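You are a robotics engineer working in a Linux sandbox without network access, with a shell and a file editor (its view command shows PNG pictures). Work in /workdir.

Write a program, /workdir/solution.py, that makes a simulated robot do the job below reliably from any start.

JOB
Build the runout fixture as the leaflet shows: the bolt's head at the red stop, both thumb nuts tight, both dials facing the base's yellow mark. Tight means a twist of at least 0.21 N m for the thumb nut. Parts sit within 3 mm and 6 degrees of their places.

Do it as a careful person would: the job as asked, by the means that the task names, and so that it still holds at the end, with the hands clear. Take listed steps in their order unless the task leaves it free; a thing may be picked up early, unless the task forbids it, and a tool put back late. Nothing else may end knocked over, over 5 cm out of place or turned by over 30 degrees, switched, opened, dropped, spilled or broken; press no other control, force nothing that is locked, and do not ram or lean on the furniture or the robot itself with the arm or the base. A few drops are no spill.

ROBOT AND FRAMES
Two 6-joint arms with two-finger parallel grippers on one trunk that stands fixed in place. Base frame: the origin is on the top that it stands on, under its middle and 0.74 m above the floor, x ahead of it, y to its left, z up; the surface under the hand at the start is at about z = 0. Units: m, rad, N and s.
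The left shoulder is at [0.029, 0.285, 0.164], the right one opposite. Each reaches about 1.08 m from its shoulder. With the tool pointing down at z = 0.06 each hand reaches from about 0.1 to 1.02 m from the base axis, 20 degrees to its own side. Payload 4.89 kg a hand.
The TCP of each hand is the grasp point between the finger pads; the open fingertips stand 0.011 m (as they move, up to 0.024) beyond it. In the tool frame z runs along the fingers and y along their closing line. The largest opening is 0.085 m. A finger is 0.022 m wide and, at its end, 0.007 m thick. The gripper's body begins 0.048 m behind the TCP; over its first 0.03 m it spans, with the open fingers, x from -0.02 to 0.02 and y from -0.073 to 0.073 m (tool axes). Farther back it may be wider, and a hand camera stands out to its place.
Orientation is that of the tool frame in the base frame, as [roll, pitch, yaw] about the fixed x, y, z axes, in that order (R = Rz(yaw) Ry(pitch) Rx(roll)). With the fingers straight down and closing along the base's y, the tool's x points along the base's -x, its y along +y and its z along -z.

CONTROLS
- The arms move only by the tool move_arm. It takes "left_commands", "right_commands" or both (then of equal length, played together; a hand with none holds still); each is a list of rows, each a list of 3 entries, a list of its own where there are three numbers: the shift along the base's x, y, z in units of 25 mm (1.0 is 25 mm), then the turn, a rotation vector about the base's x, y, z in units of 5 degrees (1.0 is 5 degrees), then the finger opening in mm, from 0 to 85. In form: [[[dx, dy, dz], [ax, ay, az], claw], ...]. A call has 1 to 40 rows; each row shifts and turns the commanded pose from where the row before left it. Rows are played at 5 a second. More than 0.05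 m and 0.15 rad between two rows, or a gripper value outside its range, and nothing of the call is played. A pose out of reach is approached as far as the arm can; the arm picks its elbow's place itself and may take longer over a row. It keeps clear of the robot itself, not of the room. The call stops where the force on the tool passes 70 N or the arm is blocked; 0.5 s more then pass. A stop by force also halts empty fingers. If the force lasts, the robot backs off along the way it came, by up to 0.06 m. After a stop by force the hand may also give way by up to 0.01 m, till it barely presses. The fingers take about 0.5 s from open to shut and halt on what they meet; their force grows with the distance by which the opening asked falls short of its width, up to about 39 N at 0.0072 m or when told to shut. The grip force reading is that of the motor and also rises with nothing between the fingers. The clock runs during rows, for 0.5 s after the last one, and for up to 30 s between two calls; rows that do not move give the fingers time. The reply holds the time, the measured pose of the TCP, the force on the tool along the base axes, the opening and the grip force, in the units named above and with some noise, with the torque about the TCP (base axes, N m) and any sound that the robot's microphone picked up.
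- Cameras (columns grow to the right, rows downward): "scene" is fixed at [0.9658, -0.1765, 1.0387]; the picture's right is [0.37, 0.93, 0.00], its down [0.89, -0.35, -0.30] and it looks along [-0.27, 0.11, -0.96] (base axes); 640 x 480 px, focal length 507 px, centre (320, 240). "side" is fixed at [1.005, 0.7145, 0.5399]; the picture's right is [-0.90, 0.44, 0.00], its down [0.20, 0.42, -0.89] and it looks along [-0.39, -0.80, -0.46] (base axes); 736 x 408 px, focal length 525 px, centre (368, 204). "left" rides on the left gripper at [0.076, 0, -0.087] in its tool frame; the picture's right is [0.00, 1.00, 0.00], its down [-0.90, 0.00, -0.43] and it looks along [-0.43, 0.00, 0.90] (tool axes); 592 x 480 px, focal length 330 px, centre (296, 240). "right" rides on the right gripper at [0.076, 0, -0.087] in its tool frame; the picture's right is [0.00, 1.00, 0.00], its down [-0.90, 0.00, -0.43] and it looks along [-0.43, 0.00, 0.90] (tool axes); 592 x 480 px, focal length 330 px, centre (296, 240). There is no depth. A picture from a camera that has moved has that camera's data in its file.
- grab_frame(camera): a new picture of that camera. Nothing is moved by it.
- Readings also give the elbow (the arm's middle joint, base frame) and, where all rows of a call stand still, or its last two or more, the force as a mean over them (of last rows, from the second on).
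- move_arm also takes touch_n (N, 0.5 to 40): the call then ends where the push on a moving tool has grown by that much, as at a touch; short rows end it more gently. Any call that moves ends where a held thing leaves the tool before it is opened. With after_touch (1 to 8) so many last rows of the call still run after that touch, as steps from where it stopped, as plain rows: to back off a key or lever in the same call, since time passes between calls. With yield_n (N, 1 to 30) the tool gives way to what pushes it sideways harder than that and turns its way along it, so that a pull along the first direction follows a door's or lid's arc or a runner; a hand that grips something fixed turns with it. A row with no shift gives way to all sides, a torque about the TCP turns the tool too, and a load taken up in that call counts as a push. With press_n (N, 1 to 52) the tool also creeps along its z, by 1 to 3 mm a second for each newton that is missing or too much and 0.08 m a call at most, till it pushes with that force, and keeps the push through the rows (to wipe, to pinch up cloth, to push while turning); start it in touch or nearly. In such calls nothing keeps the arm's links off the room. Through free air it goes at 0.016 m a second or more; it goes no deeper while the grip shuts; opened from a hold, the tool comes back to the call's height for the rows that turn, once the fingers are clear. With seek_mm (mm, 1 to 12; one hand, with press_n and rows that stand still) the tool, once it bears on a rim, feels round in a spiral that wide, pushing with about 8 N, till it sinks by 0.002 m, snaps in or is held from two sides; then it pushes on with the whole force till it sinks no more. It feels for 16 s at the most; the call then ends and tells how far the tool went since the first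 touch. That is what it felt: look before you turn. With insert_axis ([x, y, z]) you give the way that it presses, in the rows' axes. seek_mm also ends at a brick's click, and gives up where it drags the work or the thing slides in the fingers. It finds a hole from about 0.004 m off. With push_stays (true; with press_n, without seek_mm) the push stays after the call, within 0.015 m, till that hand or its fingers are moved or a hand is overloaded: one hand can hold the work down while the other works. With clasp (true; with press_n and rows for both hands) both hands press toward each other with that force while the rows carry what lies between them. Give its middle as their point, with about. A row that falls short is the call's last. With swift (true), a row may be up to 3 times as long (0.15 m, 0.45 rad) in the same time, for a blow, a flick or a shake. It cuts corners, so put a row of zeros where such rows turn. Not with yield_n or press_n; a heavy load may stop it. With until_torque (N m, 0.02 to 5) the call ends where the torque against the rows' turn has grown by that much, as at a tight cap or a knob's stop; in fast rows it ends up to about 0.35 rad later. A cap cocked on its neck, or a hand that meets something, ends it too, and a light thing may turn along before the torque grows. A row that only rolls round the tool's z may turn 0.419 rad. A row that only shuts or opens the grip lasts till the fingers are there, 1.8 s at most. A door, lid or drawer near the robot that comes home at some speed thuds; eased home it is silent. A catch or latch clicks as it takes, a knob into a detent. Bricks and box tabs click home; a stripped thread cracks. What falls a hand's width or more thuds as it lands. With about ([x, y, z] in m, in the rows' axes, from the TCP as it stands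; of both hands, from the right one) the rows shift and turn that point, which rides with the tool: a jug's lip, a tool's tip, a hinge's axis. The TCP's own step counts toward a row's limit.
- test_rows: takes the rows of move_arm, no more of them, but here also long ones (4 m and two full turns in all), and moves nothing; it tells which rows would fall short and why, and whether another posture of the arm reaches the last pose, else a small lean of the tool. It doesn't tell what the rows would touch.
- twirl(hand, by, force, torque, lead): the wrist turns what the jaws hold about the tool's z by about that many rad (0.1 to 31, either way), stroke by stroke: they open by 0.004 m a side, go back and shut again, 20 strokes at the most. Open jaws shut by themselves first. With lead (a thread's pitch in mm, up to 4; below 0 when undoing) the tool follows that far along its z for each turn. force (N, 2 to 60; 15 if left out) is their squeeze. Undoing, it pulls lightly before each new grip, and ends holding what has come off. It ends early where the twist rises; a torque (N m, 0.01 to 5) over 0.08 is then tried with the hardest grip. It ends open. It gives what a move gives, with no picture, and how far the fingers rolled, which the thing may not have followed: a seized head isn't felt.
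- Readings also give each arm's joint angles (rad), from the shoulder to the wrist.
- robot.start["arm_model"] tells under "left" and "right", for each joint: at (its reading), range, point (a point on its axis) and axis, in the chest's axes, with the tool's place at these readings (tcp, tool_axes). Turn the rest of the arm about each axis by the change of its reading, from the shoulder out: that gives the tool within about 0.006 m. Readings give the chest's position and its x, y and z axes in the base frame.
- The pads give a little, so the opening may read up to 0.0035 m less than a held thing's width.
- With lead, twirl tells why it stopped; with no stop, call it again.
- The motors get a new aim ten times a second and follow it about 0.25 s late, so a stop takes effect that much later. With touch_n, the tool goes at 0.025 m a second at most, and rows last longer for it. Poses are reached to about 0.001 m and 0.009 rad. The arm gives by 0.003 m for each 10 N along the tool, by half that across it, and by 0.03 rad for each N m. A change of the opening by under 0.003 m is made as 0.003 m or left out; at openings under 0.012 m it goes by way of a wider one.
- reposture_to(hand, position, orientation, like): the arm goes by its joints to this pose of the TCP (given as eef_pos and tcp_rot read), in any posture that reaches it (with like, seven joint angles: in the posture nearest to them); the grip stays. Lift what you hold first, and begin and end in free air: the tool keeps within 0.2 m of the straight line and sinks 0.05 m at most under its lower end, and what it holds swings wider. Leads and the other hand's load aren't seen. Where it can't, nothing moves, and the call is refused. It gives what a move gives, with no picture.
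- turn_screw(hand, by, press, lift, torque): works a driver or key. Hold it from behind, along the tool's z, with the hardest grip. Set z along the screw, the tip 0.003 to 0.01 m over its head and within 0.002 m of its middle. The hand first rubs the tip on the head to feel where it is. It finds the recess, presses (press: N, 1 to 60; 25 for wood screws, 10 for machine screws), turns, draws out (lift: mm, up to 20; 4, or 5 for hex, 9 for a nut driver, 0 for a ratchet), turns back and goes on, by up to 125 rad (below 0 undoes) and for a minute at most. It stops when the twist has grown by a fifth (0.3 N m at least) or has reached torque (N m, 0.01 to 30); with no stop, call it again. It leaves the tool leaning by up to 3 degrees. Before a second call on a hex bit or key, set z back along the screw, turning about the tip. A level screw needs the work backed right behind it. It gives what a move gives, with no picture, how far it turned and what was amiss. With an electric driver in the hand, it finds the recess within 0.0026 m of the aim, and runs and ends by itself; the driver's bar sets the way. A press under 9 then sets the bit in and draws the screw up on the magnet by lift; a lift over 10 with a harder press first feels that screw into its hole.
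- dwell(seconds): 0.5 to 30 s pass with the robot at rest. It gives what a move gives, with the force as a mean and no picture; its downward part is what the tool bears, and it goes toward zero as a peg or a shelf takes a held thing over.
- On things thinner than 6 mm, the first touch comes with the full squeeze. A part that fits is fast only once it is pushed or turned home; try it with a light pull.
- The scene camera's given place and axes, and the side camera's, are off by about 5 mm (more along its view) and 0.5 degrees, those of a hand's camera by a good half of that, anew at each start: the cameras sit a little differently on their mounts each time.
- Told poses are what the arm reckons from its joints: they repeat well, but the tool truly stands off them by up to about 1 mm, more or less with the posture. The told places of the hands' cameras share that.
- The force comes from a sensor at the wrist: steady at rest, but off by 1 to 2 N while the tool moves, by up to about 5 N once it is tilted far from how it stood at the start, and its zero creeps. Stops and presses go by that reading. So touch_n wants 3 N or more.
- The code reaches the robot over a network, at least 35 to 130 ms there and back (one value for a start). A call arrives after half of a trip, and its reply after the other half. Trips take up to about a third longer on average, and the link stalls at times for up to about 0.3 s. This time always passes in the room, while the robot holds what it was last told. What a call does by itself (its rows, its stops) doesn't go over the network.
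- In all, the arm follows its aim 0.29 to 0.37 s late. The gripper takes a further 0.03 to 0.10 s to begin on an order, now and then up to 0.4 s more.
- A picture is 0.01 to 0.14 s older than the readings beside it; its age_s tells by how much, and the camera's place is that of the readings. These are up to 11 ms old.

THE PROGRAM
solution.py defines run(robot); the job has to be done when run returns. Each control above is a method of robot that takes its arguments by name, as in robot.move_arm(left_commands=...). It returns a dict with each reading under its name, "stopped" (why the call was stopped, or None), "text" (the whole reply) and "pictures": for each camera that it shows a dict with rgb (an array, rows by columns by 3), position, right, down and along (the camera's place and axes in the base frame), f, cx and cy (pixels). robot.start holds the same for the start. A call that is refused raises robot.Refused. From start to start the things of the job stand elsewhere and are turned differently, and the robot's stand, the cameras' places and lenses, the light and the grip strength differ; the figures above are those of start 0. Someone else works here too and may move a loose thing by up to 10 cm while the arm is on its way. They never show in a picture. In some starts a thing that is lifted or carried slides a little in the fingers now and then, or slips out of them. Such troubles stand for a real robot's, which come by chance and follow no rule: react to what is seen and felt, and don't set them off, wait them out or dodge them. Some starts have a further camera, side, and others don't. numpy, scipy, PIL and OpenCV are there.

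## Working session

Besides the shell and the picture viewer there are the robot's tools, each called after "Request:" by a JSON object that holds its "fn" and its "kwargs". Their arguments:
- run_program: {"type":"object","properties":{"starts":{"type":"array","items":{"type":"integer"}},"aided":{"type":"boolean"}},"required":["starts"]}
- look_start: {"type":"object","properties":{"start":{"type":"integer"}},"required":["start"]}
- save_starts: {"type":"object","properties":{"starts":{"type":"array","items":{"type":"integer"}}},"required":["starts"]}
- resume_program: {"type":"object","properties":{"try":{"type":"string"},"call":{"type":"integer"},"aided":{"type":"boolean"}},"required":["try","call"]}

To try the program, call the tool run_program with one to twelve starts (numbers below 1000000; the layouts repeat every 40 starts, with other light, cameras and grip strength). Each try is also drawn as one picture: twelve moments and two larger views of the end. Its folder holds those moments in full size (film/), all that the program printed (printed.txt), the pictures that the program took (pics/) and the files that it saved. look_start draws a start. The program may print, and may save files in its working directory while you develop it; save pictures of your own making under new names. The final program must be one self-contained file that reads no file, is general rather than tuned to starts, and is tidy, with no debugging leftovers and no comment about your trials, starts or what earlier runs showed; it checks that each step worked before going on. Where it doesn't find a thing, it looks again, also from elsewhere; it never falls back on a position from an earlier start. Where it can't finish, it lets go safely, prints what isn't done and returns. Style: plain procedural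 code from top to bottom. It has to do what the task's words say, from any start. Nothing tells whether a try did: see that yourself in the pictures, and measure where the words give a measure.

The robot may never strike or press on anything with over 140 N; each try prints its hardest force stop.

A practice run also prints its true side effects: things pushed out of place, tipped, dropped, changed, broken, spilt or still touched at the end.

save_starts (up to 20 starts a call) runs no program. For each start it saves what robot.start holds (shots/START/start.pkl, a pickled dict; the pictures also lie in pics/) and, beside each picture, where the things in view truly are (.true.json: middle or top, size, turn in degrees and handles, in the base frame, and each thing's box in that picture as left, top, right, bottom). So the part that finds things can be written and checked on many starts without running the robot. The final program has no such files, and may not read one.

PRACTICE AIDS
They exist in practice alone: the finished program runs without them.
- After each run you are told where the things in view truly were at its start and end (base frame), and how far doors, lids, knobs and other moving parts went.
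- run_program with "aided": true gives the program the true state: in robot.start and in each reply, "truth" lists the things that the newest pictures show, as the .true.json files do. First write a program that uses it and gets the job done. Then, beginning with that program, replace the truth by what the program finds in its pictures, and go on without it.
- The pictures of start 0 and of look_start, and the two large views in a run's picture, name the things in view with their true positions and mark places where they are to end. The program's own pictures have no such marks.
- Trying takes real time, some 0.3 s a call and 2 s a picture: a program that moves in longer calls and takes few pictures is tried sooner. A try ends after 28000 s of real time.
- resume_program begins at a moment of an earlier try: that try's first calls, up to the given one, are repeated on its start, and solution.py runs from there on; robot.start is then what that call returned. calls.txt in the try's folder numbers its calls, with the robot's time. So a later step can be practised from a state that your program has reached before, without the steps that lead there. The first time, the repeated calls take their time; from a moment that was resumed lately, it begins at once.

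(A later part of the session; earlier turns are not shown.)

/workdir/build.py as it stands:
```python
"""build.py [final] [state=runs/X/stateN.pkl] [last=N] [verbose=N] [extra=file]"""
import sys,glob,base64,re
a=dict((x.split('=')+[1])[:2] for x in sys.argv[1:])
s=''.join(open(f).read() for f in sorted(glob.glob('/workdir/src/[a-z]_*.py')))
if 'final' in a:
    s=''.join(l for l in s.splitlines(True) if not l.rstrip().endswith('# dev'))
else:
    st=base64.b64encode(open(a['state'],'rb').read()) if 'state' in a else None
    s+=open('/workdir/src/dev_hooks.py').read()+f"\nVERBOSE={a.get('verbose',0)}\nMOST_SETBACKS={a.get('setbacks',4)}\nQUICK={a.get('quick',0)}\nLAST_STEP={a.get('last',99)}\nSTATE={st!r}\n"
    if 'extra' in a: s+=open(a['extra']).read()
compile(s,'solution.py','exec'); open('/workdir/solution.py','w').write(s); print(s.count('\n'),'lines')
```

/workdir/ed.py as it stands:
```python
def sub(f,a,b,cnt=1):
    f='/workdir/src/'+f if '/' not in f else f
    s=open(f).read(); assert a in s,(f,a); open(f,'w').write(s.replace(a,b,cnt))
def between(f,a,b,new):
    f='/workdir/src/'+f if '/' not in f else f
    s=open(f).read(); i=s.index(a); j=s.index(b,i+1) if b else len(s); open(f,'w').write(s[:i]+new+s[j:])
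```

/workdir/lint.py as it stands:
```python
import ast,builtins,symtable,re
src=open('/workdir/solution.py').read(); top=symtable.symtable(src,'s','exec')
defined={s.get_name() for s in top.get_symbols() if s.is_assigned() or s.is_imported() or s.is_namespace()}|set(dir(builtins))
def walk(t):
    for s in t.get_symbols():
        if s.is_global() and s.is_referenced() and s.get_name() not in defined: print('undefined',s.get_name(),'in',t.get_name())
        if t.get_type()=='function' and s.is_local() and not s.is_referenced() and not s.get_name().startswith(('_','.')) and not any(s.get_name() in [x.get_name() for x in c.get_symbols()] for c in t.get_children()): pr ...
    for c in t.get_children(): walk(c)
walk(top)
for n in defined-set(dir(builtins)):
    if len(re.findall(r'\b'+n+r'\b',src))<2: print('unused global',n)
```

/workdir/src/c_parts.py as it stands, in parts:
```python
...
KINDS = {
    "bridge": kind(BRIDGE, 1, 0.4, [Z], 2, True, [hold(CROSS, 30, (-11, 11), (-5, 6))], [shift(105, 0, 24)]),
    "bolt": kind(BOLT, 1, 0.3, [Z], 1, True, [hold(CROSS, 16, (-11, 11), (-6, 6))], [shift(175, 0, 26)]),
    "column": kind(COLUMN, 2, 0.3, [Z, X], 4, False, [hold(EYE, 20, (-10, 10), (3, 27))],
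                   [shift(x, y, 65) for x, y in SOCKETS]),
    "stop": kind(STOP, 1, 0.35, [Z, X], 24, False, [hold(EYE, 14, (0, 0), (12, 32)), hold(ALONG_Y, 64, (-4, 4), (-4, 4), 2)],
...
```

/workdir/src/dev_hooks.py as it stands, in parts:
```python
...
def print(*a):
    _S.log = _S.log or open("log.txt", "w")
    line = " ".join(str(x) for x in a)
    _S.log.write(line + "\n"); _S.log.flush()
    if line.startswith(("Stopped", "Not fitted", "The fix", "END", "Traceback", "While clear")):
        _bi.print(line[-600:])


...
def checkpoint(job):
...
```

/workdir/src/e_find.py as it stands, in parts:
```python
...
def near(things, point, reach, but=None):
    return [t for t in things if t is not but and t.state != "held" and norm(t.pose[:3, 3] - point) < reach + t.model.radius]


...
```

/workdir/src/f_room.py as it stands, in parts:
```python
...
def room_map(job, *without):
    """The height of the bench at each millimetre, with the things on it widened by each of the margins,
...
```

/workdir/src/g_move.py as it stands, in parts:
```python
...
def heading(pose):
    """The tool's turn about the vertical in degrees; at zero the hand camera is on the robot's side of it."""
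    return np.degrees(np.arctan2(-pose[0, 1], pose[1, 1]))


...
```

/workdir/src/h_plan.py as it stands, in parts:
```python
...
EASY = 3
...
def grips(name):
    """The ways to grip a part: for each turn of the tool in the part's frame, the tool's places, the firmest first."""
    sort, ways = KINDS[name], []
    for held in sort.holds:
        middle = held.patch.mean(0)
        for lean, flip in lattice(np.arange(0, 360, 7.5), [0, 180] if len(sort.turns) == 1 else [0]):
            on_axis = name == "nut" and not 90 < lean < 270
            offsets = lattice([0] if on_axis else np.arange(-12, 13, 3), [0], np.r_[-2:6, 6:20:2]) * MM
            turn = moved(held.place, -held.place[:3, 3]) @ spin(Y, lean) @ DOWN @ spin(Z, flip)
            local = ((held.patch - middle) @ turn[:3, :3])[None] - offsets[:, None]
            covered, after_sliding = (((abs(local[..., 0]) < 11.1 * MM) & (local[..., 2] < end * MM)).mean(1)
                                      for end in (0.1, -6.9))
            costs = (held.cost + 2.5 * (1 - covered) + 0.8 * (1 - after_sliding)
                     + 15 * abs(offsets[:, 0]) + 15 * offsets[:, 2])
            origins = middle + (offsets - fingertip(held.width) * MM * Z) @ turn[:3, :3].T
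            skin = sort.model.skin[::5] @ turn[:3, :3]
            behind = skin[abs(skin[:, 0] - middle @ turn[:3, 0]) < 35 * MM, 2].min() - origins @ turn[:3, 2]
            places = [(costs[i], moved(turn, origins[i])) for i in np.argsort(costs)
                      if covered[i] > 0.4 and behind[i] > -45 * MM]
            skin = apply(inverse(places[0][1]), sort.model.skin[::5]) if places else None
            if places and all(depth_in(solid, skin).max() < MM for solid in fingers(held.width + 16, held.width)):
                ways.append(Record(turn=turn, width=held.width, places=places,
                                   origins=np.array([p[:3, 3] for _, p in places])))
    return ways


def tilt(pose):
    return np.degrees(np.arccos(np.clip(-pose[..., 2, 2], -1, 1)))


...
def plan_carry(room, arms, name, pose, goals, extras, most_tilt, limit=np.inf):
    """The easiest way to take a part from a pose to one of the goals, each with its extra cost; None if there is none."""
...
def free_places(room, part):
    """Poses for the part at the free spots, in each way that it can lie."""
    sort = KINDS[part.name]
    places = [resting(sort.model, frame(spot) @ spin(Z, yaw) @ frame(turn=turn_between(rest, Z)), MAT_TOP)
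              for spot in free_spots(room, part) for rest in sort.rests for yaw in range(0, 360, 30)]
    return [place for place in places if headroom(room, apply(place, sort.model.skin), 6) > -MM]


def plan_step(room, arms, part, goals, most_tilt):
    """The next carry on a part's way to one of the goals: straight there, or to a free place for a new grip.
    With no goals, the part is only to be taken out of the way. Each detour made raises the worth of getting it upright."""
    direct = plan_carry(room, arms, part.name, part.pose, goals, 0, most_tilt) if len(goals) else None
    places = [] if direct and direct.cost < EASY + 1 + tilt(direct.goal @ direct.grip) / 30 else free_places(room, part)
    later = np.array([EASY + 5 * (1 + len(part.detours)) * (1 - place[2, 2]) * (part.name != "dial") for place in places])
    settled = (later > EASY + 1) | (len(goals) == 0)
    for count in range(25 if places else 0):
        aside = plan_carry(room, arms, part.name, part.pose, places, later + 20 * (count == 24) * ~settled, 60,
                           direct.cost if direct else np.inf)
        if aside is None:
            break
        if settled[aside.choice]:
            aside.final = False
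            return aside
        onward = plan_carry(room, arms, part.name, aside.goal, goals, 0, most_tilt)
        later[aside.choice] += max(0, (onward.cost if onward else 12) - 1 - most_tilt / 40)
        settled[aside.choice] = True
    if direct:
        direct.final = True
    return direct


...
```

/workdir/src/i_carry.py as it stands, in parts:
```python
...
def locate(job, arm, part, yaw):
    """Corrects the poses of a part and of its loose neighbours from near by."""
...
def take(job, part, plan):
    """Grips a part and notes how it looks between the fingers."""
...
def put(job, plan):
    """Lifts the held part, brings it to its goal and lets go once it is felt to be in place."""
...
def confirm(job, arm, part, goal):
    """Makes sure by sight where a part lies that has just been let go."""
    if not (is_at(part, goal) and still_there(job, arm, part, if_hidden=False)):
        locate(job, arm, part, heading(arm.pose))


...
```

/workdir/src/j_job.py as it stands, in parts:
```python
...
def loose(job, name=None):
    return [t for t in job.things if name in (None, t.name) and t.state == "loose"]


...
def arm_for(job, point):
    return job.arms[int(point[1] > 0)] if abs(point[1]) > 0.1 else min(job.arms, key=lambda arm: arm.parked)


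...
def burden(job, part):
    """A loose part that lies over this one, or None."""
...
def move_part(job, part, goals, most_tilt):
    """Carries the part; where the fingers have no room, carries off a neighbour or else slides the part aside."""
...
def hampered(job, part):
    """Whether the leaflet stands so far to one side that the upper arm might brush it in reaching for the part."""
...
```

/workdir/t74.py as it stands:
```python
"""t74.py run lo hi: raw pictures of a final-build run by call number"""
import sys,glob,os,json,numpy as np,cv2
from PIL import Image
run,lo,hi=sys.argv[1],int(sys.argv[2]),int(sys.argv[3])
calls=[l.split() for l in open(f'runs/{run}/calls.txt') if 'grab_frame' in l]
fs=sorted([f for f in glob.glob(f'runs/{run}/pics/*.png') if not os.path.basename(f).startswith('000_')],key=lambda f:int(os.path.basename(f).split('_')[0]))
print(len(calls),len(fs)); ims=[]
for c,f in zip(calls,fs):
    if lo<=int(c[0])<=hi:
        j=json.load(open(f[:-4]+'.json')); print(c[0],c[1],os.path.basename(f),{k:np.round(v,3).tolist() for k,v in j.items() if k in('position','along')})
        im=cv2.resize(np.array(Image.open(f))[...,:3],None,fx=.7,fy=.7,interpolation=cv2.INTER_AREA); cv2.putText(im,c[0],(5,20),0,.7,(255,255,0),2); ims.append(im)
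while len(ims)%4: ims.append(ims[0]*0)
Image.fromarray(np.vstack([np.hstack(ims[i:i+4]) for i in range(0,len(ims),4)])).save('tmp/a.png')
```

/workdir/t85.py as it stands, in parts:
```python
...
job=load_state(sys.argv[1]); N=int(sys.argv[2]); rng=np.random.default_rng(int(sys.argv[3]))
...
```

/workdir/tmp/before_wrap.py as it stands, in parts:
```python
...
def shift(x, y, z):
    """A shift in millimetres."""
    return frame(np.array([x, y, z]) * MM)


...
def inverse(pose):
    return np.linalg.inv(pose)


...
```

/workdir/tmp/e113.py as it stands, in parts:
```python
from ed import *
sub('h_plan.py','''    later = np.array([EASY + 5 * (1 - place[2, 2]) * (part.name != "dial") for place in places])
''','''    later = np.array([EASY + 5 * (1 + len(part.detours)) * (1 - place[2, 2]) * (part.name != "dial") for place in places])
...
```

```bash
cd /workdir; cat > tmp/e115.py <<'E'
from ed import *
sub('h_plan.py','''    settled = (later > EASY + 1) | (len(goals) == 0)
''','''    settled = np.full(len(places), len(goals) == 0)
''')
sub('h_plan.py','''        onward = plan_carry(room, arms, part.name, aside.goal, goals, 0, most_tilt)
        later[aside.choice] += max(0, (onward.cost if onward else 12) - 1 - most_tilt / 40)
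''','''        uprighter = [place for place in places if place[2, 2] > aside.goal[2, 2] + 0.5]
        ends, leaning, usual = (uprighter, 60, 4.5) if uprighter else (goals, most_tilt, 1 + most_tilt / 40)
        onward = plan_carry(room, arms, part.name, aside.goal, ends, 0, leaning)
        later[aside.choice] += max(0, (onward.cost if onward else 12) - usual)
''')
E
PYTHONPATH=. python tmp/e115.py
(timeout 550 python t85.py tmp/state142.pkl 4 1 nut vee > tmp/c1.txt &  timeout 550 python t85.py tmp/state142.pkl 4 1 column stop riser dowel > tmp/c2.txt; wait); cat tmp/c1.txt tmp/c2.txt | grep -v "\[0. 0. 1.\]"
```

```text
nut [1. 0. 0.] [181. 148.] l 8.2 t40>52 up[0, 0, 1] | l 0.5 t0>0 up[0, 0, 1] | OK 3
nut [1. 0. 0.] [  24. -224.] r 8.3 t0>0 up[1, 0, 0] | r 6.3 t52>37 up[0, 0, 1] | l 0.5 t0>0 up[0, 0, 1] | OK 7
nut [1. 0. 0.] [  79. -254.] r 7.0 t45>45 up[0, 0, 1] | r 0.9 t0>0 up[0, 0, 1] | OK 2
nut [1. 0. 0.] [  96. -158.] r 8.3 t0>0 up[1, 0, 0] | r 6.3 t52>37 up[0, 0, 1] | l 0.5 t0>0 up[0, 0, 1] | OK 5
nut [-0. -0. -1.] [77.  7.] l 12.6 t45>45 up[1, 0, 0] | l 7.5 t45>45 up[0, 0, 1] | l 0.5 t0>0 up[0, 0, 1] | OK 10
nut [-0. -0. -1.] [   4. -276.] r 12.6 t38>53 up[1, 0, 0] | r 6.9 t45>45 up[0, 0, 1] | r 0.6 t0>0 up[0, 0, 1] | OK 6
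nut [-0. -0. -1.] [  23. -325.] r 12.4 t45>45 up[1, 0, 0] | r 6.9 t45>45 up[0, 0, 1] | r 0.6 t0>0 up[0, 0, 1] | OK 6
nut [-0. -0. -1.] [ 151. -289.] r 12.4 t45>45 up[1, 0, 0] | r 6.4 t52>37 up[0, 0, 1] | r 0.5 t0>0 up[0, 0, 1] | OK 8
vee [1. 0. 0.] [  26. -266.] r 7.4 t37>53 up[0, 0, 1] | r 0.5 t0>0 up[0, 0, 1] | OK 3
vee [1. 0. 0.] [  49. -317.] r 9.0 t0>0 up[1, 0, 0] | r 6.1 t30>60 up[0, 0, 1] | r 0.7 t0>0 up[0, 0, 1] | OK 5
vee [1. 0. 0.] [ 150. -289.] r 9.4 t0>0 up[1, 0, 0] | r 6.1 t30>60 up[0, 0, 1] | r 0.7 t0>0 up[0, 0, 1] | OK 3
vee [1. 0. 0.] [ 134. -287.] r 9.2 t8>8 up[1, 0, 0] | r 6.5 t30>60 up[0, 0, 1] | r 0.7 t0>0 up[0, 0, 1] | OK 6
vee [-0. -0. -1.] [  44. -291.] r 13.3 t0>0 up[0, 0, -1] | r 17.4 t30>60 up[0, 1, 0] | r 9.3 t30>60 up[0, 0, 1] | r 0.8 t0>0 up[0, 0, 1] | OK 13
vee [-0. -0. -1.] [ 132. -246.] r 13.2 t0>0 up[0, 0, -1] | r 17.9 t30>60 up[0, 1, 0] | r 9.3 t30>60 up[0, 0, 1] | r 1.1 t0>0 up[0, 0, 1] | OK 16
vee [-0. -0. -1.] [ 152. -296.] r 13.9 t45>45 up[1, 0, 0] | r 8.2 t30>60 up[0, 0, 1] | r 0.6 t0>0 up[0, 0, 1] | OK 5
vee [-0. -0. -1.] [ 26. 295.] r 13.9 t37>53 up[1, 0, 0] | l 6.2 t37>52 up[0, 0, 1] | l 0.7 t0>0 up[0, 0, 1] | OK 5
vee [0. 1. 0.] [ 26. 306.] l 6.6 t60>30 up[0, 0, 1] | l 0.7 t0>0 up[0, 0, 1] | OK 1
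vee [0. 1. 0.] [124. 306.] l 8.6 t0>0 up[0, 1, 0] | l 6.6 t60>30 up[0, 0, 1] | l 0.8 t0>0 up[0, 0, 1] | OK 3
vee [0. 1. 0.] [ 35. 294.] l 10.1 t37>53 up[0, 0, 1] | l 0.8 t0>0 up[0, 0, 1] | OK 2
vee [0. 1. 0.] [ 188. -302.] r 9.6 t0>0 up[0, 1, 0] | r 7.5 t52>38 up[0, 0, 1] | r 0.7 t0>0 up[0, 0, 1] | OK 6
column [1. 0. 0.] [  23. -325.] r 6.8 t45>45 up[0, 0, 1] | r 0.5 t0>0 up[0, 0, 1] | OK 1
column [1. 0. 0.] [ 151. -289.] r 6.8 t37>53 up[0, 0, 1] | r 0.4 t0>0 up[0, 0, 1] | OK 1
column [1. 0. 0.] [ 168. -319.] r 10.9 t15>15 up[1, 0, 0] | r 7.5 t30>60 up[0, 0, 1] | r 0.4 t0>0 up[0, 0, 1] | OK 3
column [1. 0. 0.] [  26. -266.] r 6.9 t30>60 up[0, 0, 1] | r 0.4 t0>0 up[0, 0, 1] | OK 2
stop [1. 0. 0.] [ 134. -287.] r 9.5 t8>8 up[1, 0, 0] | r 7.3 t30>60 up[0, 0, 1] | r 0.5 t0>0 up[0, 0, 1] | OK 6
stop [1. 0. 0.] [  44. -291.] r 7.1 t37>52 up[0, 0, 1] | r 0.4 t0>0 up[0, 0, 1] | OK 3
stop [1. 0. 0.] [ 152. -296.] r 7.1 t37>53 up[0, 0, 1] | r 0.4 t0>0 up[0, 0, 1] | OK 3
stop [1. 0. 0.] [  58. -249.] r 8.9 t0>0 up[1, 0, 0] | r 7.0 t37>53 up[0, 0, 1] | r 0.5 t0>0 up[0, 0, 1] | OK 5
stop [-0. -0. -1.] [ 101. -165.] r 20.7 t30>60 up[1, 0, 0] | r 14.4 t8>8 up[1, 0, 0] | r 7.5 t30>60 up[0, 0, 1] | r 0.4 t0>0 up[0, 0, 1] | OK 17
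stop [-0. -0. -1.] [147. -22.] NONE 1
stop [-0. -0. -1.] [ 26. 295.] l 12.4 t30>60 up[1, 0, 0] | l 7.0 t37>53 up[0, 0, 1] | l 0.4 t0>0 up[0, 0, 1] | OK 6
stop [-0. -0. -1.] [127. 243.] l 12.4 t30>60 up[1, 0, 0] | l 7.0 t37>53 up[0, 0, 1] | l 0.4 t0>0 up[0, 0, 1] | OK 6
riser [1. 0. 0.] [  40. -275.] r 7.2 t52>37 up[0, 0, 1] | r 0.9 t0>0 up[0, 0, 1] | OK 2
riser [1. 0. 0.] [  60. -328.] r 7.2 t60>30 up[0, 0, 1] | r 0.8 t0>0 up[0, 0, 1] | OK 2
riser [1. 0. 0.] [  46. -253.] r 8.8 t7>8 up[1, 0, 0] | r 7.2 t53>37 up[0, 0, 1] | r 0.8 t0>0 up[0, 0, 1] | OK 6
riser [1. 0. 0.] [189. 301.] l 7.0 t60>30 up[0, 0, 1] | l 0.8 t0>0 up[0, 0, 1] | OK 2
riser [0. 1. 0.] [ 64. 280.] l 10.5 t30>60 up[0, 0, 1] | l 0.9 t0>0 up[0, 0, 1] | OK 2
riser [0. 1. 0.] [ 137. -258.] r 7.3 t45>45 up[0, 0, 1] | r 0.9 t0>0 up[0, 0, 1] | OK 3
riser [0. 1. 0.] [ 115. -289.] r 8.2 t30>60 up[0, 0, 1] | r 1.0 t0>0 up[0, 0, 1] | OK 2
riser [0. 1. 0.] [  76. -279.] r 7.1 t60>30 up[0, 0, 1] | r 0.6 t0>0 up[0, 0, 1] | OK 3
dowel [1. 0. 0.] [  61. -299.] r 7.2 t45>45 up[0, 0, 1] | r 0.5 t0>0 up[0, 0, 1] | OK 3
dowel [1. 0. 0.] [ 140. -251.] r 7.1 t45>45 up[0, 0, 1] | r 0.3 t0>0 up[0, 0, 1] | OK 3
dowel [1. 0. 0.] [ 49. 251.] l 9.9 t15>0 up[1, 0, 0] | l 7.0 t45>45 up[0, 0, 1] | l 0.3 t0>0 up[0, 0, 1] | OK 7
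dowel [1. 0. 0.] [ 141. -294.] r 7.1 t45>45 up[0, 0, 1] | r 0.3 t0>0 up[0, 0, 1] | OK 3
```

```bash
cd /workdir
cat > tmp/x_flip.py <<'E'

_work = work
_T = Record(phase=0, at=None, n=0)


def direct(job, part, up):
    arms = job.arms
    for again in 0, 1:
        room = room_map(job, part)
        plan = plan_carry(room, arms, part.name, part.pose, [p for p in free_places(room, part) if round(p[2, 2]) == up], 0, 60)
        if not plan:
            print("no direct plan")
            return move_part(job, part, [], 0)
        arms = [plan.arm]
        if not again:
            locate(job, plan.arm, part, heading(plan.start @ plan.grip))
    print("direct", up, plan.arm.name, round(plan.cost, 1), tilt(plan.start @ plan.grip).round(), tilt(plan.goal @ plan.grip).round(), (inverse(plan.grip)[:3, 3] * 1000).round())
    take(job, part, plan)
    put(job, plan)
    confirm(job, plan.arm, part, plan.goal)


def work(job):
    if not job.surveyed or job.searches:
        return _work(job)
    nuts = [t for t in loose(job, "nut") if not burden(job, t)]
    if _T.at is None:
        part = min(nuts, key=lambda t: hampered(job, t) + len(near(loose(job), t.pose[:3, 3], 0.05)) * 0.1)
        _T.at = [t for t in loose(job, "nut") if t is not part][0]
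    part = [t for t in loose(job, "nut") if t is not _T.at][0]
    up = round(part.pose[2, 2])
    _T.n += 1
    print("FLIP phase", _T.phase, "up", up, part.pose[:3, 3] * 1000)
    if _T.phase == 0 and up == -1:
        _T.phase = 1
    if _T.phase == 1 and up == 1 or _T.n > 8:
        locate(job, arm_for(job, part.pose[:3, 3]), part, 0)
        print("FLIP end", part.pose[2, 2])
        return True
    if _T.phase == 0:
        direct(job, part, up - 1)
    else:
        move_part(job, part, [shift(0, 130, 124) @ turn for turn in KINDS["nut"].turns], 0)
    checkpoint(job)
    return False
E
python build.py extra=tmp/x_flip.py setbacks=3; python lint.py | grep -i undefined
```

```text
2168 lines
```

Request:
{"fn": "run_program", "kwargs": {"starts": [22,4,10,33], "aided": true}}

```text
start 22: the program ran to its end; ended at 409 s after 233 calls; force stops 0; side effects: none; picture: runs/042_start22/film.png
truly, at the start (base frame, m): dowel pin middle [0.453, -0.412, 0.027], turned 90.0 degrees; dowel pin middle [0.422, -0.468, 0.017], turned -30.0 degrees; dowel pin middle [0.503, -0.314, 0.027], turned -106.0 degrees; dowel pin middle [0.413, -0.315, 0.027], turned 180.0 degrees; riser block middle [0.602, -0.25, 0.016], turned -82.0 degrees; vee block middle [0.472, -0.528, 0.014], turned 46.0 degrees; riser block middle [0.485, -0.362, 0.016], turned 90.0 degrees; vee block middle [0.667, -0.388, 0.019], turned -152.0 degrees; end stop middle [0.39, -0.362, 0.042], turned 90.0 degrees; long test bolt middle [0.601, -0.1, 0.026], turned -180.0 degrees; gauge bridge middle [0.53, -0.1, 0.024], turned 90.0 degrees; square column middle [0.595, 0.097, 0.065], turned 90.0 degrees; thick washer middle [0.595, 0.165, 0.02], turned 90.0 degrees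; square column middle [0.525, 0.097, 0.065], turned 90.0 degrees; thick washer middle [0.525, 0.165, 0.02], turned 90.0 degrees; dial gauge middle [0.462, 0.223, 0.02], turned -8.0 degrees
truly, at the end (base frame, m): dowel pin middle [0.453, -0.412, 0.027], turned 90.0 degrees; dowel pin middle [0.422, -0.468, 0.017], turned -30.0 degrees; dowel pin middle [0.503, -0.314, 0.027], turned -106.0 degrees; dowel pin middle [0.413, -0.315, 0.027], turned 180.0 degrees; riser block middle [0.602, -0.25, 0.016], turned -82.0 degrees; vee block middle [0.472, -0.528, 0.014], turned 46.0 degrees; riser block middle [0.485, -0.362, 0.016], turned 90.0 degrees; vee block middle [0.667, -0.388, 0.019], turned -152.0 degrees; end stop middle [0.39, -0.362, 0.042], turned 90.0 degrees; long test bolt middle [0.601, -0.1, 0.026], turned -180.0 degrees; gauge bridge middle [0.53, -0.1, 0.024], turned 90.0 degrees; square column middle [0.595, 0.097, 0.065], turned 90.0 degrees; thick washer middle [0.595, 0.165, 0.02], turned 90.0 degrees; square column middle [0.525, 0.097, 0.065], turned 90.0 degrees; thick washer middle [0.525, 0.165, 0.02], turned 90.0 degrees; dial gauge middle [0.462, 0.223, 0.02], turned -8.0 degrees
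Not fitted: dowel, dowel, dowel, dowel, riser, riser, vee, vee, stop, bolt, column, column, bridge, washer, washer, nut, nut, dial, dial.
END call 233 t409 cpu142 setbacks 1 mem 595 cores 2

start 4: the program ran to its end; ended at 288 s after 160 calls; force stops 0; side effects: none; picture: runs/042_start4/film.png
truly, at the start (base frame, m): dowel pin middle [0.543, -0.052, 0.027], turned 126.0 degrees; dowel pin middle [0.726, -0.104, 0.017], turned -86.0 degrees; dowel pin middle [0.545, -0.166, 0.027], turned -45.0 degrees; dowel pin middle [0.542, -0.224, 0.027], turned -151.0 degrees; riser block middle [0.449, -0.3, 0.016], turned 88.0 degrees; vee block middle [0.686, -0.286, 0.024], turned 98.0 degrees; riser block middle [0.489, -0.216, 0.016], turned 151.0 degrees; vee block middle [0.579, -0.341, 0.019], turned 44.0 degrees; end stop middle [0.44, -0.212, 0.042], turned 90.0 degrees; long test bolt middle [0.65, 0.05, 0.026], turned 180.0 degrees; gauge bridge middle [0.58, 0.05, 0.024], turned 90.0 degrees; square column middle [0.645, 0.247, 0.065], turned 90.0 degrees; thick washer middle [0.645, 0.315, 0.02], turned 90.0 degrees; square column middle [0.575, 0.247, 0.065], turned 90.0 degrees; thick washer middle [0.575, 0.315, 0.02], turned 90.0 degrees; dial gauge middle [0.4, 0.404, 0.02], turned -33.0 degrees
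truly, at the end (base frame, m): dowel pin middle [0.543, -0.052, 0.027], turned 126.0 degrees; dowel pin middle [0.726, -0.104, 0.017], turned -86.0 degrees; dowel pin middle [0.545, -0.166, 0.027], turned -45.0 degrees; dowel pin middle [0.542, -0.224, 0.027], turned -151.0 degrees; riser block middle [0.449, -0.3, 0.016], turned 88.0 degrees; vee block middle [0.686, -0.286, 0.024], turned 98.0 degrees; riser block middle [0.489, -0.216, 0.016], turned 151.0 degrees; vee block middle [0.579, -0.341, 0.019], turned 44.0 degrees; end stop middle [0.44, -0.212, 0.042], turned 90.0 degrees; long test bolt middle [0.65, 0.05, 0.026], turned 180.0 degrees; gauge bridge middle [0.58, 0.05, 0.024], turned 90.0 degrees; square column middle [0.645, 0.247, 0.065], turned 90.0 degrees; thick washer middle [0.645, 0.315, 0.02], turned 90.0 degrees; square column middle [0.575, 0.247, 0.065], turned 90.0 degrees; thick washer middle [0.575, 0.315, 0.02], turned 90.0 degrees; dial gauge middle [0.4, 0.404, 0.02], turned -33.0 degrees
Not fitted: dowel, dowel, dowel, dowel, riser, riser, vee, vee, stop, bolt, column, column, bridge, washer, washer, nut, nut, dial, dial.
END call 160 t288 cpu172 setbacks 0 mem 594 cores 2

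start 10: the program ran to its end; ended at 392 s after 211 calls; force stops 0; side effects: none; picture: runs/042_start10/film.png
truly, at the start (base frame, m): dowel pin middle [0.367, -0.306, 0.027], turned -31.0 degrees; dowel pin middle [0.559, -0.493, 0.017], turned -41.0 degrees; dowel pin middle [0.5, -0.278, 0.027], turned 63.0 degrees; dowel pin middle [0.425, -0.373, 0.027], turned 121.0 degrees; riser block middle [0.218, -0.387, 0.006], turned 158.0 degrees; vee block middle [0.476, -0.525, 0.014], turned -86.0 degrees; riser block middle [0.485, -0.362, 0.016], turned 90.0 degrees; vee block middle [0.631, -0.339, 0.024], turned 161.0 degrees; end stop middle [0.39, -0.362, 0.042], turned 90.0 degrees; long test bolt middle [0.601, -0.1, 0.026], turned -180.0 degrees; gauge bridge middle [0.53, -0.1, 0.024], turned 90.0 degrees; square column middle [0.595, 0.097, 0.065], turned 90.0 degrees; thick washer middle [0.595, 0.165, 0.02], turned 90.0 degrees; square column middle [0.525, 0.097, 0.065], turned 90.0 degrees; thick washer middle [0.525, 0.165, 0.02], turned 90.0 degrees; dial gauge middle [0.617, 0.261, 0.02], turned -83.0 degrees
truly, at the end (base frame, m): dowel pin middle [0.367, -0.306, 0.027], turned -31.0 degrees; dowel pin middle [0.559, -0.493, 0.017], turned -41.0 degrees; dowel pin middle [0.5, -0.278, 0.027], turned 63.0 degrees; dowel pin middle [0.425, -0.373, 0.027], turned 121.0 degrees; riser block middle [0.218, -0.387, 0.006], turned 158.0 degrees; vee block middle [0.476, -0.525, 0.014], turned -86.0 degrees; riser block middle [0.485, -0.362, 0.016], turned 90.0 degrees; vee block middle [0.631, -0.339, 0.024], turned 161.0 degrees; end stop middle [0.39, -0.362, 0.042], turned 90.0 degrees; long test bolt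 middle [0.601, -0.1, 0.026], turned -180.0 degrees; gauge bridge middle [0.53, -0.1, 0.024], turned 90.0 degrees; square column middle [0.595, 0.097, 0.065], turned 90.0 degrees; thick washer middle [0.595, 0.165, 0.02], turned 90.0 degrees; square column middle [0.525, 0.097, 0.065], turned 90.0 degrees; thick washer middle [0.525, 0.165, 0.02], turned 90.0 degrees; dial gauge middle [0.617, 0.261, 0.02], turned -83.0 degrees
Not fitted: dowel, dowel, dowel, dowel, riser, riser, vee, vee, stop, bolt, column, column, bridge, washer, washer, nut, nut, dial, dial.
END call 211 t392 cpu199 setbacks 1 mem 594 cores 2

start 33: the program ran to its end; ended at 284 s after 161 calls; force stops 0; side effects: none; picture: runs/042_start33/film.png
truly, at the start (base frame, m): dowel pin middle [0.652, 0.159, 0.027], turned -4.0 degrees; dowel pin middle [0.719, -0.074, 0.017], turned -65.0 degrees; dowel pin middle [0.53, -0.145, 0.027], turned 90.0 degrees; dowel pin middle [0.446, -0.138, 0.027], turned -58.0 degrees; riser block middle [0.464, -0.358, 0.006], turned 91.0 degrees; vee block middle [0.668, -0.325, 0.021], turned -148.0 degrees; riser block middle [0.535, -0.212, 0.016], turned 90.0 degrees; vee block middle [0.565, -0.267, 0.024], turned -99.0 degrees; end stop middle [0.44, -0.212, 0.042], turned 90.0 degrees; long test bolt middle [0.65, 0.05, 0.026], turned 180.0 degrees; gauge bridge middle [0.58, 0.05, 0.024], turned 90.0 degrees; square column middle [0.645, 0.247, 0.065], turned 90.0 degrees; thick washer middle [0.645, 0.315, 0.02], turned 90.0 degrees; square column middle [0.575, 0.247, 0.065], turned 90.0 degrees; thick washer middle [0.575, 0.315, 0.02], turned 90.0 degrees; dial gauge middle [0.36, 0.359, 0.01], turned 154.0 degrees
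truly, at the end (base frame, m): dowel pin middle [0.652, 0.159, 0.027], turned -4.0 degrees; dowel pin middle [0.719, -0.074, 0.017], turned -65.0 degrees; dowel pin middle [0.53, -0.145, 0.027], turned 90.0 degrees; dowel pin middle [0.446, -0.138, 0.027], turned -58.0 degrees; riser block middle [0.464, -0.358, 0.006], turned 91.0 degrees; vee block middle [0.668, -0.325, 0.021], turned -148.0 degrees; riser block middle [0.535, -0.212, 0.016], turned 90.0 degrees; vee block middle [0.565, -0.267, 0.024], turned -99.0 degrees; end stop middle [0.44, -0.212, 0.042], turned 90.0 degrees; long test bolt middle [0.65, 0.05, 0.026], turned 180.0 degrees; gauge bridge middle [0.58, 0.05, 0.024], turned 90.0 degrees; square column middle [0.645, 0.247, 0.065], turned 90.0 degrees; thick washer middle [0.645, 0.315, 0.02], turned 90.0 degrees; square column middle [0.575, 0.247, 0.065], turned 90.0 degrees; thick washer middle [0.575, 0.315, 0.02], turned 90.0 degrees; dial gauge middle [0.36, 0.359, 0.01], turned 154.0 degrees
Not fitted: dowel, dowel, dowel, dowel, riser, riser, vee, vee, stop, bolt, column, column, bridge, washer, washer, nut, nut, dial, dial.
END call 161 t284 cpu110 setbacks 0 mem 596 cores 2
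```

```bash
cd /workdir; for s in 22 4 10 33; do echo == $s; sed -n '/FLIP/,$p' runs/042_start$s/log.txt | grep -v "^TRUE\|^CHECK\|glance" | cut -c1-170 | grep -v " n[0-9]* {" ; done
```

```text
== 22
FLIP phase 0 up 1 [166.9 356.4  18. ]
  #84 t140 located nut at[101.4 349.7  18. ] d[ 0.3 -0.   0. ] r[-0.  -0.   3.8] s0.51
  #84 t140 located nut at[167.  356.8  18. ] d[ 0.1  0.4 -0. ] r[ 0. -0. 25.] s0.55
direct 0 left 3.2 38.0 52.0 [-2.  0. 23.]
  #92 t157 slide nut at[-1.1  0.  23.8] d[0. 0. 0.] r[0. 0. 0.] s0.51
  #93 t159 lowered nut at[123.1 316.5  38.8] d[-0.9  1.5  1.1] r[ 0.  -0.2  0.1] s0.00
  #102 t170 located washer at[ 99.9 264.9  20. ] d[-0.3  0.3  0. ] r[ 0.   0.  -7.4] s0.51
  #102 t170 located washer at[170.1 265.   20. ] d[0.  0.5 0. ] r[ 0.  -0.  -7.8] s0.57
  #102 t170 located nut at[101.6 350.   18. ] d[ 0.2  0.3 -0. ] r[ 0.  0. -7.] s0.44
  #102 t170 located nut at[128.5 297.7  24. ] d[-4.4 -1.9 -1.2] r[  89.8 -155.8    0.2] s0.57
FLIP phase 0 up 0 [128.5 297.7  24. ]
no direct plan
  #108 t180 located washer at[ 99.8 264.6  20. ] d[-0.2 -0.3  0. ] r[-0.   0.   3.4] s0.51
  #108 t180 located washer at[170.1 264.8  20. ] d[-0.  -0.2  0. ] r[-0.  -0.   4.7] s0.57
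  #108 t180 located nut at[101.4 349.9  18. ] d[-0.2 -0.1  0. ] r[0.  0.  0.7] s0.44
  #108 t180 located nut at[128.5 297.6  24. ] d[-0.  -0.1  0. ] r[ 0.  0. -0.] s0.57
plan nut left False 6.4 53.0 38.0 28 44 44 [-2.  0. 24.]
  #116 t196 slide nut at[-2.1  0.  23.8] d[0. 0. 0.] r[0. 0. 0.] s0.40
  #117 t198 lowered nut at[179.4 117.9  38.6] d[-0.  -0.2  0.5] r[ 0.  -0.2 -0.2] s0.00
  #126 t208 located bolt at[175.4  -0.4  26. ] d[ 0.1 -0.1  0. ] r[0. 0. 0.] s0.43
  #126 t208 located nut at[172.5 129.6  18. ] d[-0.6  0.6 -0.5] r[  0.    0.2 -10.2] s0.52
FLIP phase 0 up 1 [172.5 129.6  18. ]
  #132 t215 located bolt at[175.5  -0.3  26. ] d[0.  0.1 0. ] r[-0.  0.  0.] s0.46
  #132 t215 located nut at[172.7 129.8  18. ] d[0.2 0.2 0. ] r[-0.   0.  -9.9] s0.54
direct 0 left 3.1 38.0 52.0 [-2.  0. 23.]
  #140 t231 slide nut at[-1.7  0.  22.6] d[0. 0. 0.] r[0. 0. 0.] s0.44
  #141 t234 lowered nut at[143.4 334.2  35.6] d[-0.5 -0.2 -0.8] r[0.1 0.  0.2] s0.00
FLIP phase 0 up 0 [152.9 317.9  23.2]
  #150 t246 located washer at[170.2 264.7  20. ] d[ 0.  -0.1  0. ] r[-0.   0.  -0.3] s0.56
  #150 t246 located nut at[101.6 349.4  18. ] d[ 0.2 -0.5  0. ] r[ 0. -0.  2.] s0.49
  #150 t246 located nut at[152.9 317.8  24. ] d[-0.  -0.1  0.7] r[  90.8 -155.4   -0.1] s0.58
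direct -1 left 4.7 37.0 53.0 [ 4.  0. 23.]
  #158 t263 slide nut at[ 3.2  0.  22.9] d[0. 0. 0.] r[0. 0. 0.] s0.51
  #159 t266 lowered nut at[-49.3 267.7  34.6] d[-0.  -0.6  0.2] r[-0.1 -0.1 -0.2] s0.00
FLIP phase 0 up -1 [-33.  267.6  18.2]
  #168 t280 located dial at[-70.4 339.9  20.6] d[-0.1 -0.1  0. ] r[-0.   0.  -0.1] s0.51
  #168 t280 located dial at[ 34.7 306.1  20.6] d[-0.8 -0.2 -0. ] r[-0.  -0.  -0.6] s0.54
  #168 t280 located nut at[-33.3 267.7  18. ] d[-0.3  0.  -0.2] r[0.  0.1 7.7] s0.53
plan nut left False 17.3 30.0 60.0 28 44 44 [ 2.  0. 22.]
  #176 t301 slide nut at[ 2.9  0.  22.1] d[0. 0. 0.] r[0. 0. 0.] s0.00
Trying again: the nut lies askew in the fingers.
   (at #176 t301)
  #187 t322 located washer at[170.2 264.4  20. ] d[ 0.1 -0.4  0. ] r[-0.   0.   4.1] s0.54
  #187 t322 located nut at[101.5 349.5  18. ] d[-0.1  0.1  0. ] r[-0.  -0.   2.7] s0.46
  #187 t322 located nut at[152.7 318.1  18. ] d[-0.3 -0.   0.3] r[ -0.2  -0.1 -10.8] s0.52
FLIP phase 1 up -1 [152.7 318.1  18. ]
  #193 t334 located washer at[170.1 264.8  20. ] d[-0.1  0.4  0. ] r[ 0. -0. -1.] s0.57
  #193 t334 located nut at[101.8 349.6  18. ] d[ 0.3  0.1 -0. ] r[0.  0.  2.9] s0.48
  #193 t334 located nut at[153. 318.  18.] d[ 0.2 -0.   0. ] r[0.  0.  9.8] s0.50
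plan nut left False 17.8 45.0 45.0 28 44 44 [ 4.  0. 22.]
  #201 t354 slide nut at[ 4.3  0.  22.6] d[0. 0. 0.] r[0. 0. 0.] s0.62
  #202 t357 lowered nut at[ 36.5 179.6  37.1] d[ 0.9 -0.1  0.2] r[-0.1 -0.   0.1] s0.00
FLIP phase 1 up 0 [ 36.5 198.6  24.2]
  #211 t370 located nut at[ 37.3 198.5  24. ] d[ 0.8 -0.1 -0.1] r[   0.3 -180.     0.2] s0.59
plan nut left False 8.0 38.0 53.0 28 36 44 [-2.  0. 26.]
  #219 t387 slide nut at[-1.9  0.  26.7] d[0. 0. 0.] r[0. 0. 0.] s0.51
  #220 t389 lowered nut at[171.5 307.2  36. ] d[ 0.8 -0.8  0.3] r[-0.1 -0.1  0.1] s0.00
FLIP phase 1 up 1 [154.2 317.1  18.2]
  #229 t400 located washer at[170.2 264.4  20. ] d[ 0.1 -0.4  0. ] r[-0.   0.   0.6] s0.52
  #229 t400 located nut at[101.6 349.7  18. ] d[-0.1  0.1 -0. ] r[-0.   0.  -2.6] s0.48
  #229 t400 located nut at[153.9 317.4  18. ] d[-0.3  0.3 -0.2] r[0.1 0.1 8.4] s0.55
FLIP end 0.9999999999999997
Not fitted: dowel, dowel, dowel, dowel, riser, riser, vee, vee, stop, bolt, column, column, bridge, washer, washer, nut, nut, dial, dial.
END call 233 t409 cpu142 setbacks 1 mem 595 cores 2
== 4
FLIP phase 0 up 1 [137.3 312.8  18. ]
  #84 t149 located washer at[169.7 265.2  20. ] d[-0.5  0.4  0. ] r[ 0.  -0.   4.3] s0.55
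  #84 t149 located washer at[ 99.8 264.6  20. ] d[-0.5 -0.4  0. ] r[ 0. -0.  4.] s0.54
  #84 t149 located nut at[137.3 312.7  18. ] d[-0.  -0.1  0. ] r[ 0.  -0.   5.7] s0.56
direct 0 left 3.1 38.0 52.0 [-2.  0. 23.]
  #92 t165 slide nut at[-1.4  0.  23.7] d[0. 0. 0.] r[0. 0. 0.] s0.42
  #93 t168 lowered nut at[ 54.6 337.6  37. ] d[-0.7 -0.1 -0.4] r[ 0.2  0.  -0. ] s0.00
FLIP phase 0 up 0 [ 54.6 318.   23.6]
  #102 t180 located nut at[ 54.5 320.2  24.1] d[-0.1  2.2  0.4] r[  0.  180.    0.3] s0.59
direct -1 left 4.1 37.0 53.0 [ 4.  0. 22.]
  #110 t197 slide nut at[ 4.6  0.  22.2] d[0. 0. 0.] r[0. 0. 0.] s0.56
  #111 t199 lowered nut at[134.4 332.   35.9] d[ 0.6 -0.8  0.7] r[-0.1  0.2  0.1] s0.00
FLIP phase 0 up -1 [134.4 317.2  18.7]
  #120 t213 located washer at[169.9 264.9  20.1] d[ 0.2 -0.3  0.1] r[ -6.6   4.4 111. ] s0.54
  #120 t213 located washer at[ 99.5 264.8  20. ] d[-0.3  0.2  0. ] r[ 0.   0.  -8.6] s0.51
  #120 t213 located nut at[134.3 318.1  18. ] d[-0.1  1.  -0.7] r[ 0.1 -0.2 -7.2] s0.52
plan nut left False 12.1 52.0 38.0 28 44 44 [ 4.  0. 22.]
  #128 t231 slide nut at[ 3.9  0.  23. ] d[0. 0. 0.] r[0. 0. 0.] s0.51
  #129 t234 lowered nut at[ 55.6 300.6  42.2] d[ 0.3 -0.3  2.2] r[ 0.   0.2 -0. ] s0.00
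FLIP phase 1 up 0 [ 55.5 317.7  26.3]
  #138 t245 located nut at[ 55.  316.6  24.1] d[-0.5 -1.1 -2.2] r[ -1.3 179.8   0. ] s0.60
plan nut left False 6.2 52.0 38.0 28 44 44 [-2.  0. 23.]
  #146 t262 slide nut at[-1.5  0.  22.9] d[0. 0. 0.] r[0. 0. 0.] s0.50
  #147 t265 lowered nut at[134.4 304.9  37.8] d[ 0.6 -0.3  0.7] r[-0.1 -0.  -0.1] s0.00
FLIP phase 1 up 1 [134.4 317.6  18.7]
  #156 t278 located nut at[135.  317.5  18. ] d[ 0.6 -0.1 -0.7] r[ 0.1  0.  10.4] s0.57
FLIP end 1.0
Not fitted: dowel, dowel, dowel, dowel, riser, riser, vee, vee, stop, bolt, column, column, bridge, washer, washer, nut, nut, dial, dial.
END call 160 t288 cpu172 setbacks 0 mem 594 cores 2
== 10
FLIP phase 0 up 1 [ 40.3 368.2  12.9]
  #84 t150 located dial at[-27.4 285.3  35.5] d[ 0.2 -0.8  0.2] r[ 1.9 -1.  -0.5] s0.45
  #84 t150 located nut at[ 40.6 368.1  12.9] d[ 0.2 -0.2  0. ] r[ 1.1 -0.1  1.3] s0.59
direct 0 left 1.7 16.0 30.0 [-2.  0. 22.]
  #92 t164 slide nut at[-2.   0.  22.8] d[0. 0. 0.] r[0. 0. 0.] s0.40
  #93 t167 lowered nut at[ 45.3 321.4  43. ] d[-0.2  0.2  0.2] r[ 0.1 -0.  -0.1] s0.00
FLIP phase 0 up 0 [ 45.2 308.3  24.2]
  #102 t183 located nut at[ 44.3 309.   24. ] d[-0.9  0.6 -0.2] r[  -2.5 -180.    -0.1] s0.56
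direct -1 left 5.4 30.0 60.0 [-7.  0. 22.]
  #110 t201 slide nut at[-6.8  0.  22.3] d[0. 0. 0.] r[0. 0. 0.] s0.44
  #111 t203 lowered nut at[ 52.8 250.9  36.2] d[-0.7 -1.3  1.1] r[ 0.   0.  -0.1] s0.00
FLIP phase 0 up -1 [ 44.8 237.2  19.1]
  #120 t220 located washer at[100.2 264.8  20. ] d[0.  0.1 0. ] r[ 0.  -0.  -5.2] s0.56
  #120 t220 located column at[100.8 196.7  65. ] d[0.7 0.  0. ] r[-0.  -0.  -1.3] s0.47
  #120 t220 located nut at[ 45. 238.  18.] d[ 0.3  0.8 -1.1] r[-0.  -0.  10.6] s0.55
plan nut left False 12.2 30.0 60.0 28 44 44 [ 2.  0. 22.]
Trying again: the nut was missed: the fingers shut to 0 mm.
   (at #125 t233)
  #138 t252 located washer at[100.  265.2  20. ] d[-0.2  0.5  0. ] r[-0.  -0.   3.9] s0.58
  #138 t252 located column at[100.4 196.1  65. ] d[-0.4 -0.6  0. ] r[-0.  0.  1.] s0.46
  #138 t252 located dial at[-27.8 285.5  35.9] d[-0.3  0.2  0.4] r[-0.9 -0.2  1. ] s0.48
  #138 t252 found (odd 0.00) nut at[ 14.1 240.7  18. ] d[0. 0. 0.] r[0. 0. 0.] s0.58 up[ 0. -0. -1.]
FLIP phase 1 up -1 [ 14.1 240.7  18. ]
  #144 t267 located dial at[-27.7 285.5  36. ] d[ 0.1 -0.   0. ] r[ 0.3  0.5 -0.5] s0.54
  #144 t267 located nut at[ 14.2 240.6  18. ] d[ 0.  -0.1 -0. ] r[0.  0.  1.8] s0.53
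plan nut left False 14.2 0.0 0.0 28 44 44 [ 9.  0. 17.]
  #152 t283 slide nut at[13.9  0.  16.4] d[ 4.5  0.  -1. ] r[0. 0. 0.] s0.49
  #154 t285 slide nut at[13.9  0.  16.4] d[0. 0. 0.] r[0. 0. 0.] s0.48
  #155 t288 lowered nut at[ 69.4 318.1  35.3] d[0.2 0.1 0.9] r[-0.  0.  0.] s0.00
FLIP phase 1 up -1 [ 55.5 318.1  18.9]
  #164 t303 located nut at[ 56.9 318.   18. ] d[ 1.5 -0.1 -0.9] r[ 0.  -0.  -9.5] s0.50
plan nut left False 17.7 45.0 45.0 28 44 44 [ 4.  0. 22.]
  #172 t322 slide nut at[ 5.   0.  22.4] d[0. 0. 0.] r[0. 0. 0.] s0.48
  #173 t325 lowered nut at[191.2 129.2  38.3] d[-1.1  0.   2. ] r[ 0.1  0.2 -0. ] s0.00
FLIP phase 1 up 0 [171.8 129.2  26.1]
  #182 t338 located nut at[173.1 130.1  24.1] d[ 1.3  0.9 -2. ] r[179.9  -1.5  -0.3] s0.57
plan nut left False 8.1 40.0 53.0 28 36 44 [-2.  0. 26.]
  #190 t356 slide nut at[-0.1  0.  26.8] d[ 0.9  0.  -0.7] r[0. 0. 0.] s0.48
  #192 t358 slide nut at[-0.1  0.  26.8] d[0. 0. 0.] r[0. 0. 0.] s0.46
  #193 t361 lowered nut at[ 56.1 257.9  37.1] d[0.  1.1 2.7] r[-0.1 -0.  -0.3] s0.00
  #201 t372 located washer at[ 99.9 264.8  20. ] d[-0.  -0.5  0. ] r[0.  0.  5.4] s0.53
  #201 t372 located dial at[-27.6 285.8  35.4] d[ 0.1  0.4 -0.6] r[-0.2 -0.   0.1] s0.51
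  #201 t372 located nut at[ 45.7 240.   18. ] d[ 0.3  0.3 -2.7] r[  0.1   0.  -15. ] s0.54
FLIP phase 1 up 1 [ 45.7 240.   18. ]
  #207 t382 located washer at[100.9 265.   18.9] d[ 1.   0.2 -1.1] r[   9.2    3.8 -164.4] s0.56
  #207 t382 located column at[101.4 196.1  65. ] d[ 1. -0.  0.] r[ 0.   0.  -0.1] s0.46
  #207 t382 located nut at[ 45.7 239.5  18. ] d[-0.1 -0.4  0. ] r[ 0.   0.  -3.1] s0.57
FLIP end 1.0
Not fitted: dowel, dowel, dowel, dowel, riser, riser, vee, vee, stop, bolt, column, column, bridge, washer, washer, nut, nut, dial, dial.
END call 211 t392 cpu199 setbacks 1 mem 594 cores 2
== 33
FLIP phase 0 up 1 [ 80.1 330.1  18. ]
  #84 t139 located nut at[ 79.6 329.9  18. ] d[-0.5 -0.2 -0. ] r[-0.  -0.   7.5] s0.54
direct 0 left 3.2 38.0 52.0 [-2.  0. 23.]
  #92 t155 slide nut at[-1.1  0.  23.1] d[0. 0. 0.] r[0. 0. 0.] s0.43
  #93 t158 lowered nut at[128.2 328.2  38.1] d[1.1 0.7 0.8] r[-0.2  0.1 -0. ] s0.00
FLIP phase 0 up 0 [144.6 318.7  24.9]
  #102 t171 located washer at[170.3 264.4  20. ] d[ 0.2 -0.3  0. ] r[ 0.  -0.   2.1] s0.54
  #102 t171 located nut at[144.5 319.   24. ] d[-0.1  0.3 -0.8] r[-156.3   88.9    0. ] s0.56
direct -1 left 4.1 45.0 45.0 [ 4.  0. 22.]
  #110 t187 slide nut at[ 3.9  0.  22.2] d[0. 0. 0.] r[0. 0. 0.] s0.55
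  #111 t189 lowered nut at[ 64.7 331.2  36.4] d[-0.4  0.2 -0. ] r[0.  0.1 0.1] s0.00
FLIP phase 0 up -1 [ 64.7 318.2  18. ]
  #120 t202 located nut at[ 64.6 318.6  18. ] d[-0.   0.4  0. ] r[ -0.   -0.1 -20.7] s0.49
plan nut left False 12.2 45.0 45.0 28 44 44 [ 4.  0. 22.]
  #128 t220 slide nut at[ 4.2  0.  22.3] d[0. 0. 0.] r[0. 0. 0.] s0.61
  #129 t222 lowered nut at[149.3 327.5  38.2] d[-0.8  0.1  1.4] r[-0.1  0.3  0.1] s0.00
FLIP phase 1 up 0 [133.  318.1  25.5]
  #139 t242 located washer at[100.2 264.5  20. ] d[ 0.1 -0.1  0. ] r[ 0.   0.  -1.3] s0.52
  #139 t242 located nut at[133.6 318.2  24. ] d[ 0.6  0.2 -1.6] r[156.1  89.5  -0.5] s0.60
plan nut left False 6.6 53.0 37.0 28 42 44 [ 2.  0. 23.]
  #147 t259 slide nut at[ 2.   0.  23.7] d[0. 0. 0.] r[0. 0. 0.] s0.54
  #148 t262 lowered nut at[ 72.  328.4  38.4] d[ 0.5 -0.7  0.4] r[ 0.1 -0.2 -0.1] s0.00
FLIP phase 1 up 1 [ 65.6 317.3  18.4]
  #157 t274 located washer at[100.1 264.8  20. ] d[-0.1  0.3  0. ] r[-0.   0.   0.2] s0.52
  #157 t274 located nut at[ 65.1 317.7  18. ] d[-0.6  0.4 -0.4] r[-0.1  0.2 26.6] s0.54
FLIP end 1.0000000000000002
Not fitted: dowel, dowel, dowel, dowel, riser, riser, vee, vee, stop, bolt, column, column, bridge, washer, washer, nut, nut, dial, dial.
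END call 161 t284 cpu110 setbacks 0 mem 596 cores 2
```

```bash
cd /workdir; cat > tmp/e116.py <<'E'
from ed import *
sub('h_plan.py','''not 90 < lean < 270''','''not 35 < abs(lean - 180) < 65''')
sub('h_plan.py','''the tool's places, the firmest first."""''','''the tool's places, the firmest first.
    A nut is gripped on its axis, except slantwise from the collar's side, where only the pads' corners get down to it."""''')
E
PYTHONPATH=. python tmp/e116.py; timeout 200 python t85.py tmp/state142.pkl 4 2 nut | grep -v "\[0. 0. 1.\]" & cat runs/040_start139/printed.txt; python - <<'E'
import glob,os,json,numpy as np
run='040_start139'
calls=[l.split() for l in open(f'/workdir/runs/{run}/calls.txt') if 'grab_frame' in l]
fs=sorted([f for f in glob.glob(f'/workdir/runs/{run}/pics/*.png') if not os.path.basename(f).startswith('000_')],key=lambda f:int(os.path.basename(f).split('_')[0]))
print(len(calls),calls[-1])
E
python t74.py 040_start139 79 150 >/dev/null; wait
```

```text
Trying again: the dial was missed: the fingers shut to 50 mm.
Trying again: the dial was missed: the fingers shut to 50 mm.
Trying again: the dial was missed: the fingers shut to 50 mm.
Trying again: the dial was missed: the fingers shut to 50 mm.
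Trying again: the vee has been moved.
The fixture is built.
263 ['714', '1597.5', 's', 'grab_frame']
nut [1. 0. 0.] [ 120. -259.] r 8.3 t0>0 up[1, 0, 0] | l 7.5 t45>45 up[0, 0, 1] | l 0.5 t0>0 up[0, 0, 1] | OK 5
nut [1. 0. 0.] [155.  95.] l 6.6 t45>45 up[0, 0, 1] | l 0.5 t0>0 up[0, 0, 1] | OK 1
nut [1. 0. 0.] [ 61. 259.] l 6.0 t60>30 up[0, 0, 1] | l 0.5 t0>0 up[0, 0, 1] | OK 1
nut [1. 0. 0.] [151.  -1.] l 6.2 t60>30 up[0, 0, 1] | r 0.5 t0>0 up[0, 0, 1] | OK 2
nut [-0. -0. -1.] [ -17. -305.] r 12.9 t45>45 up[1, 0, 0] | r 6.9 t45>45 up[0, 0, 1] | r 0.6 t0>0 up[0, 0, 1] | OK 5
nut [-0. -0. -1.] [ 49. 313.] l 12.2 t45>45 up[1, 0, 0] | l 6.0 t60>30 up[0, 0, 1] | l 0.5 t0>0 up[0, 0, 1] | OK 3
nut [-0. -0. -1.] [ -14. -317.] r 12.4 t45>45 up[1, 0, 0] | r 6.9 t45>45 up[0, 0, 1] | r 0.6 t0>0 up[0, 0, 1] | OK 4
nut [-0. -0. -1.] [103.   3.] l 12.4 t45>45 up[1, 0, 0] | l 7.5 t45>45 up[0, 0, 1] | l 0.5 t0>0 up[0, 0, 1] | OK 7
```

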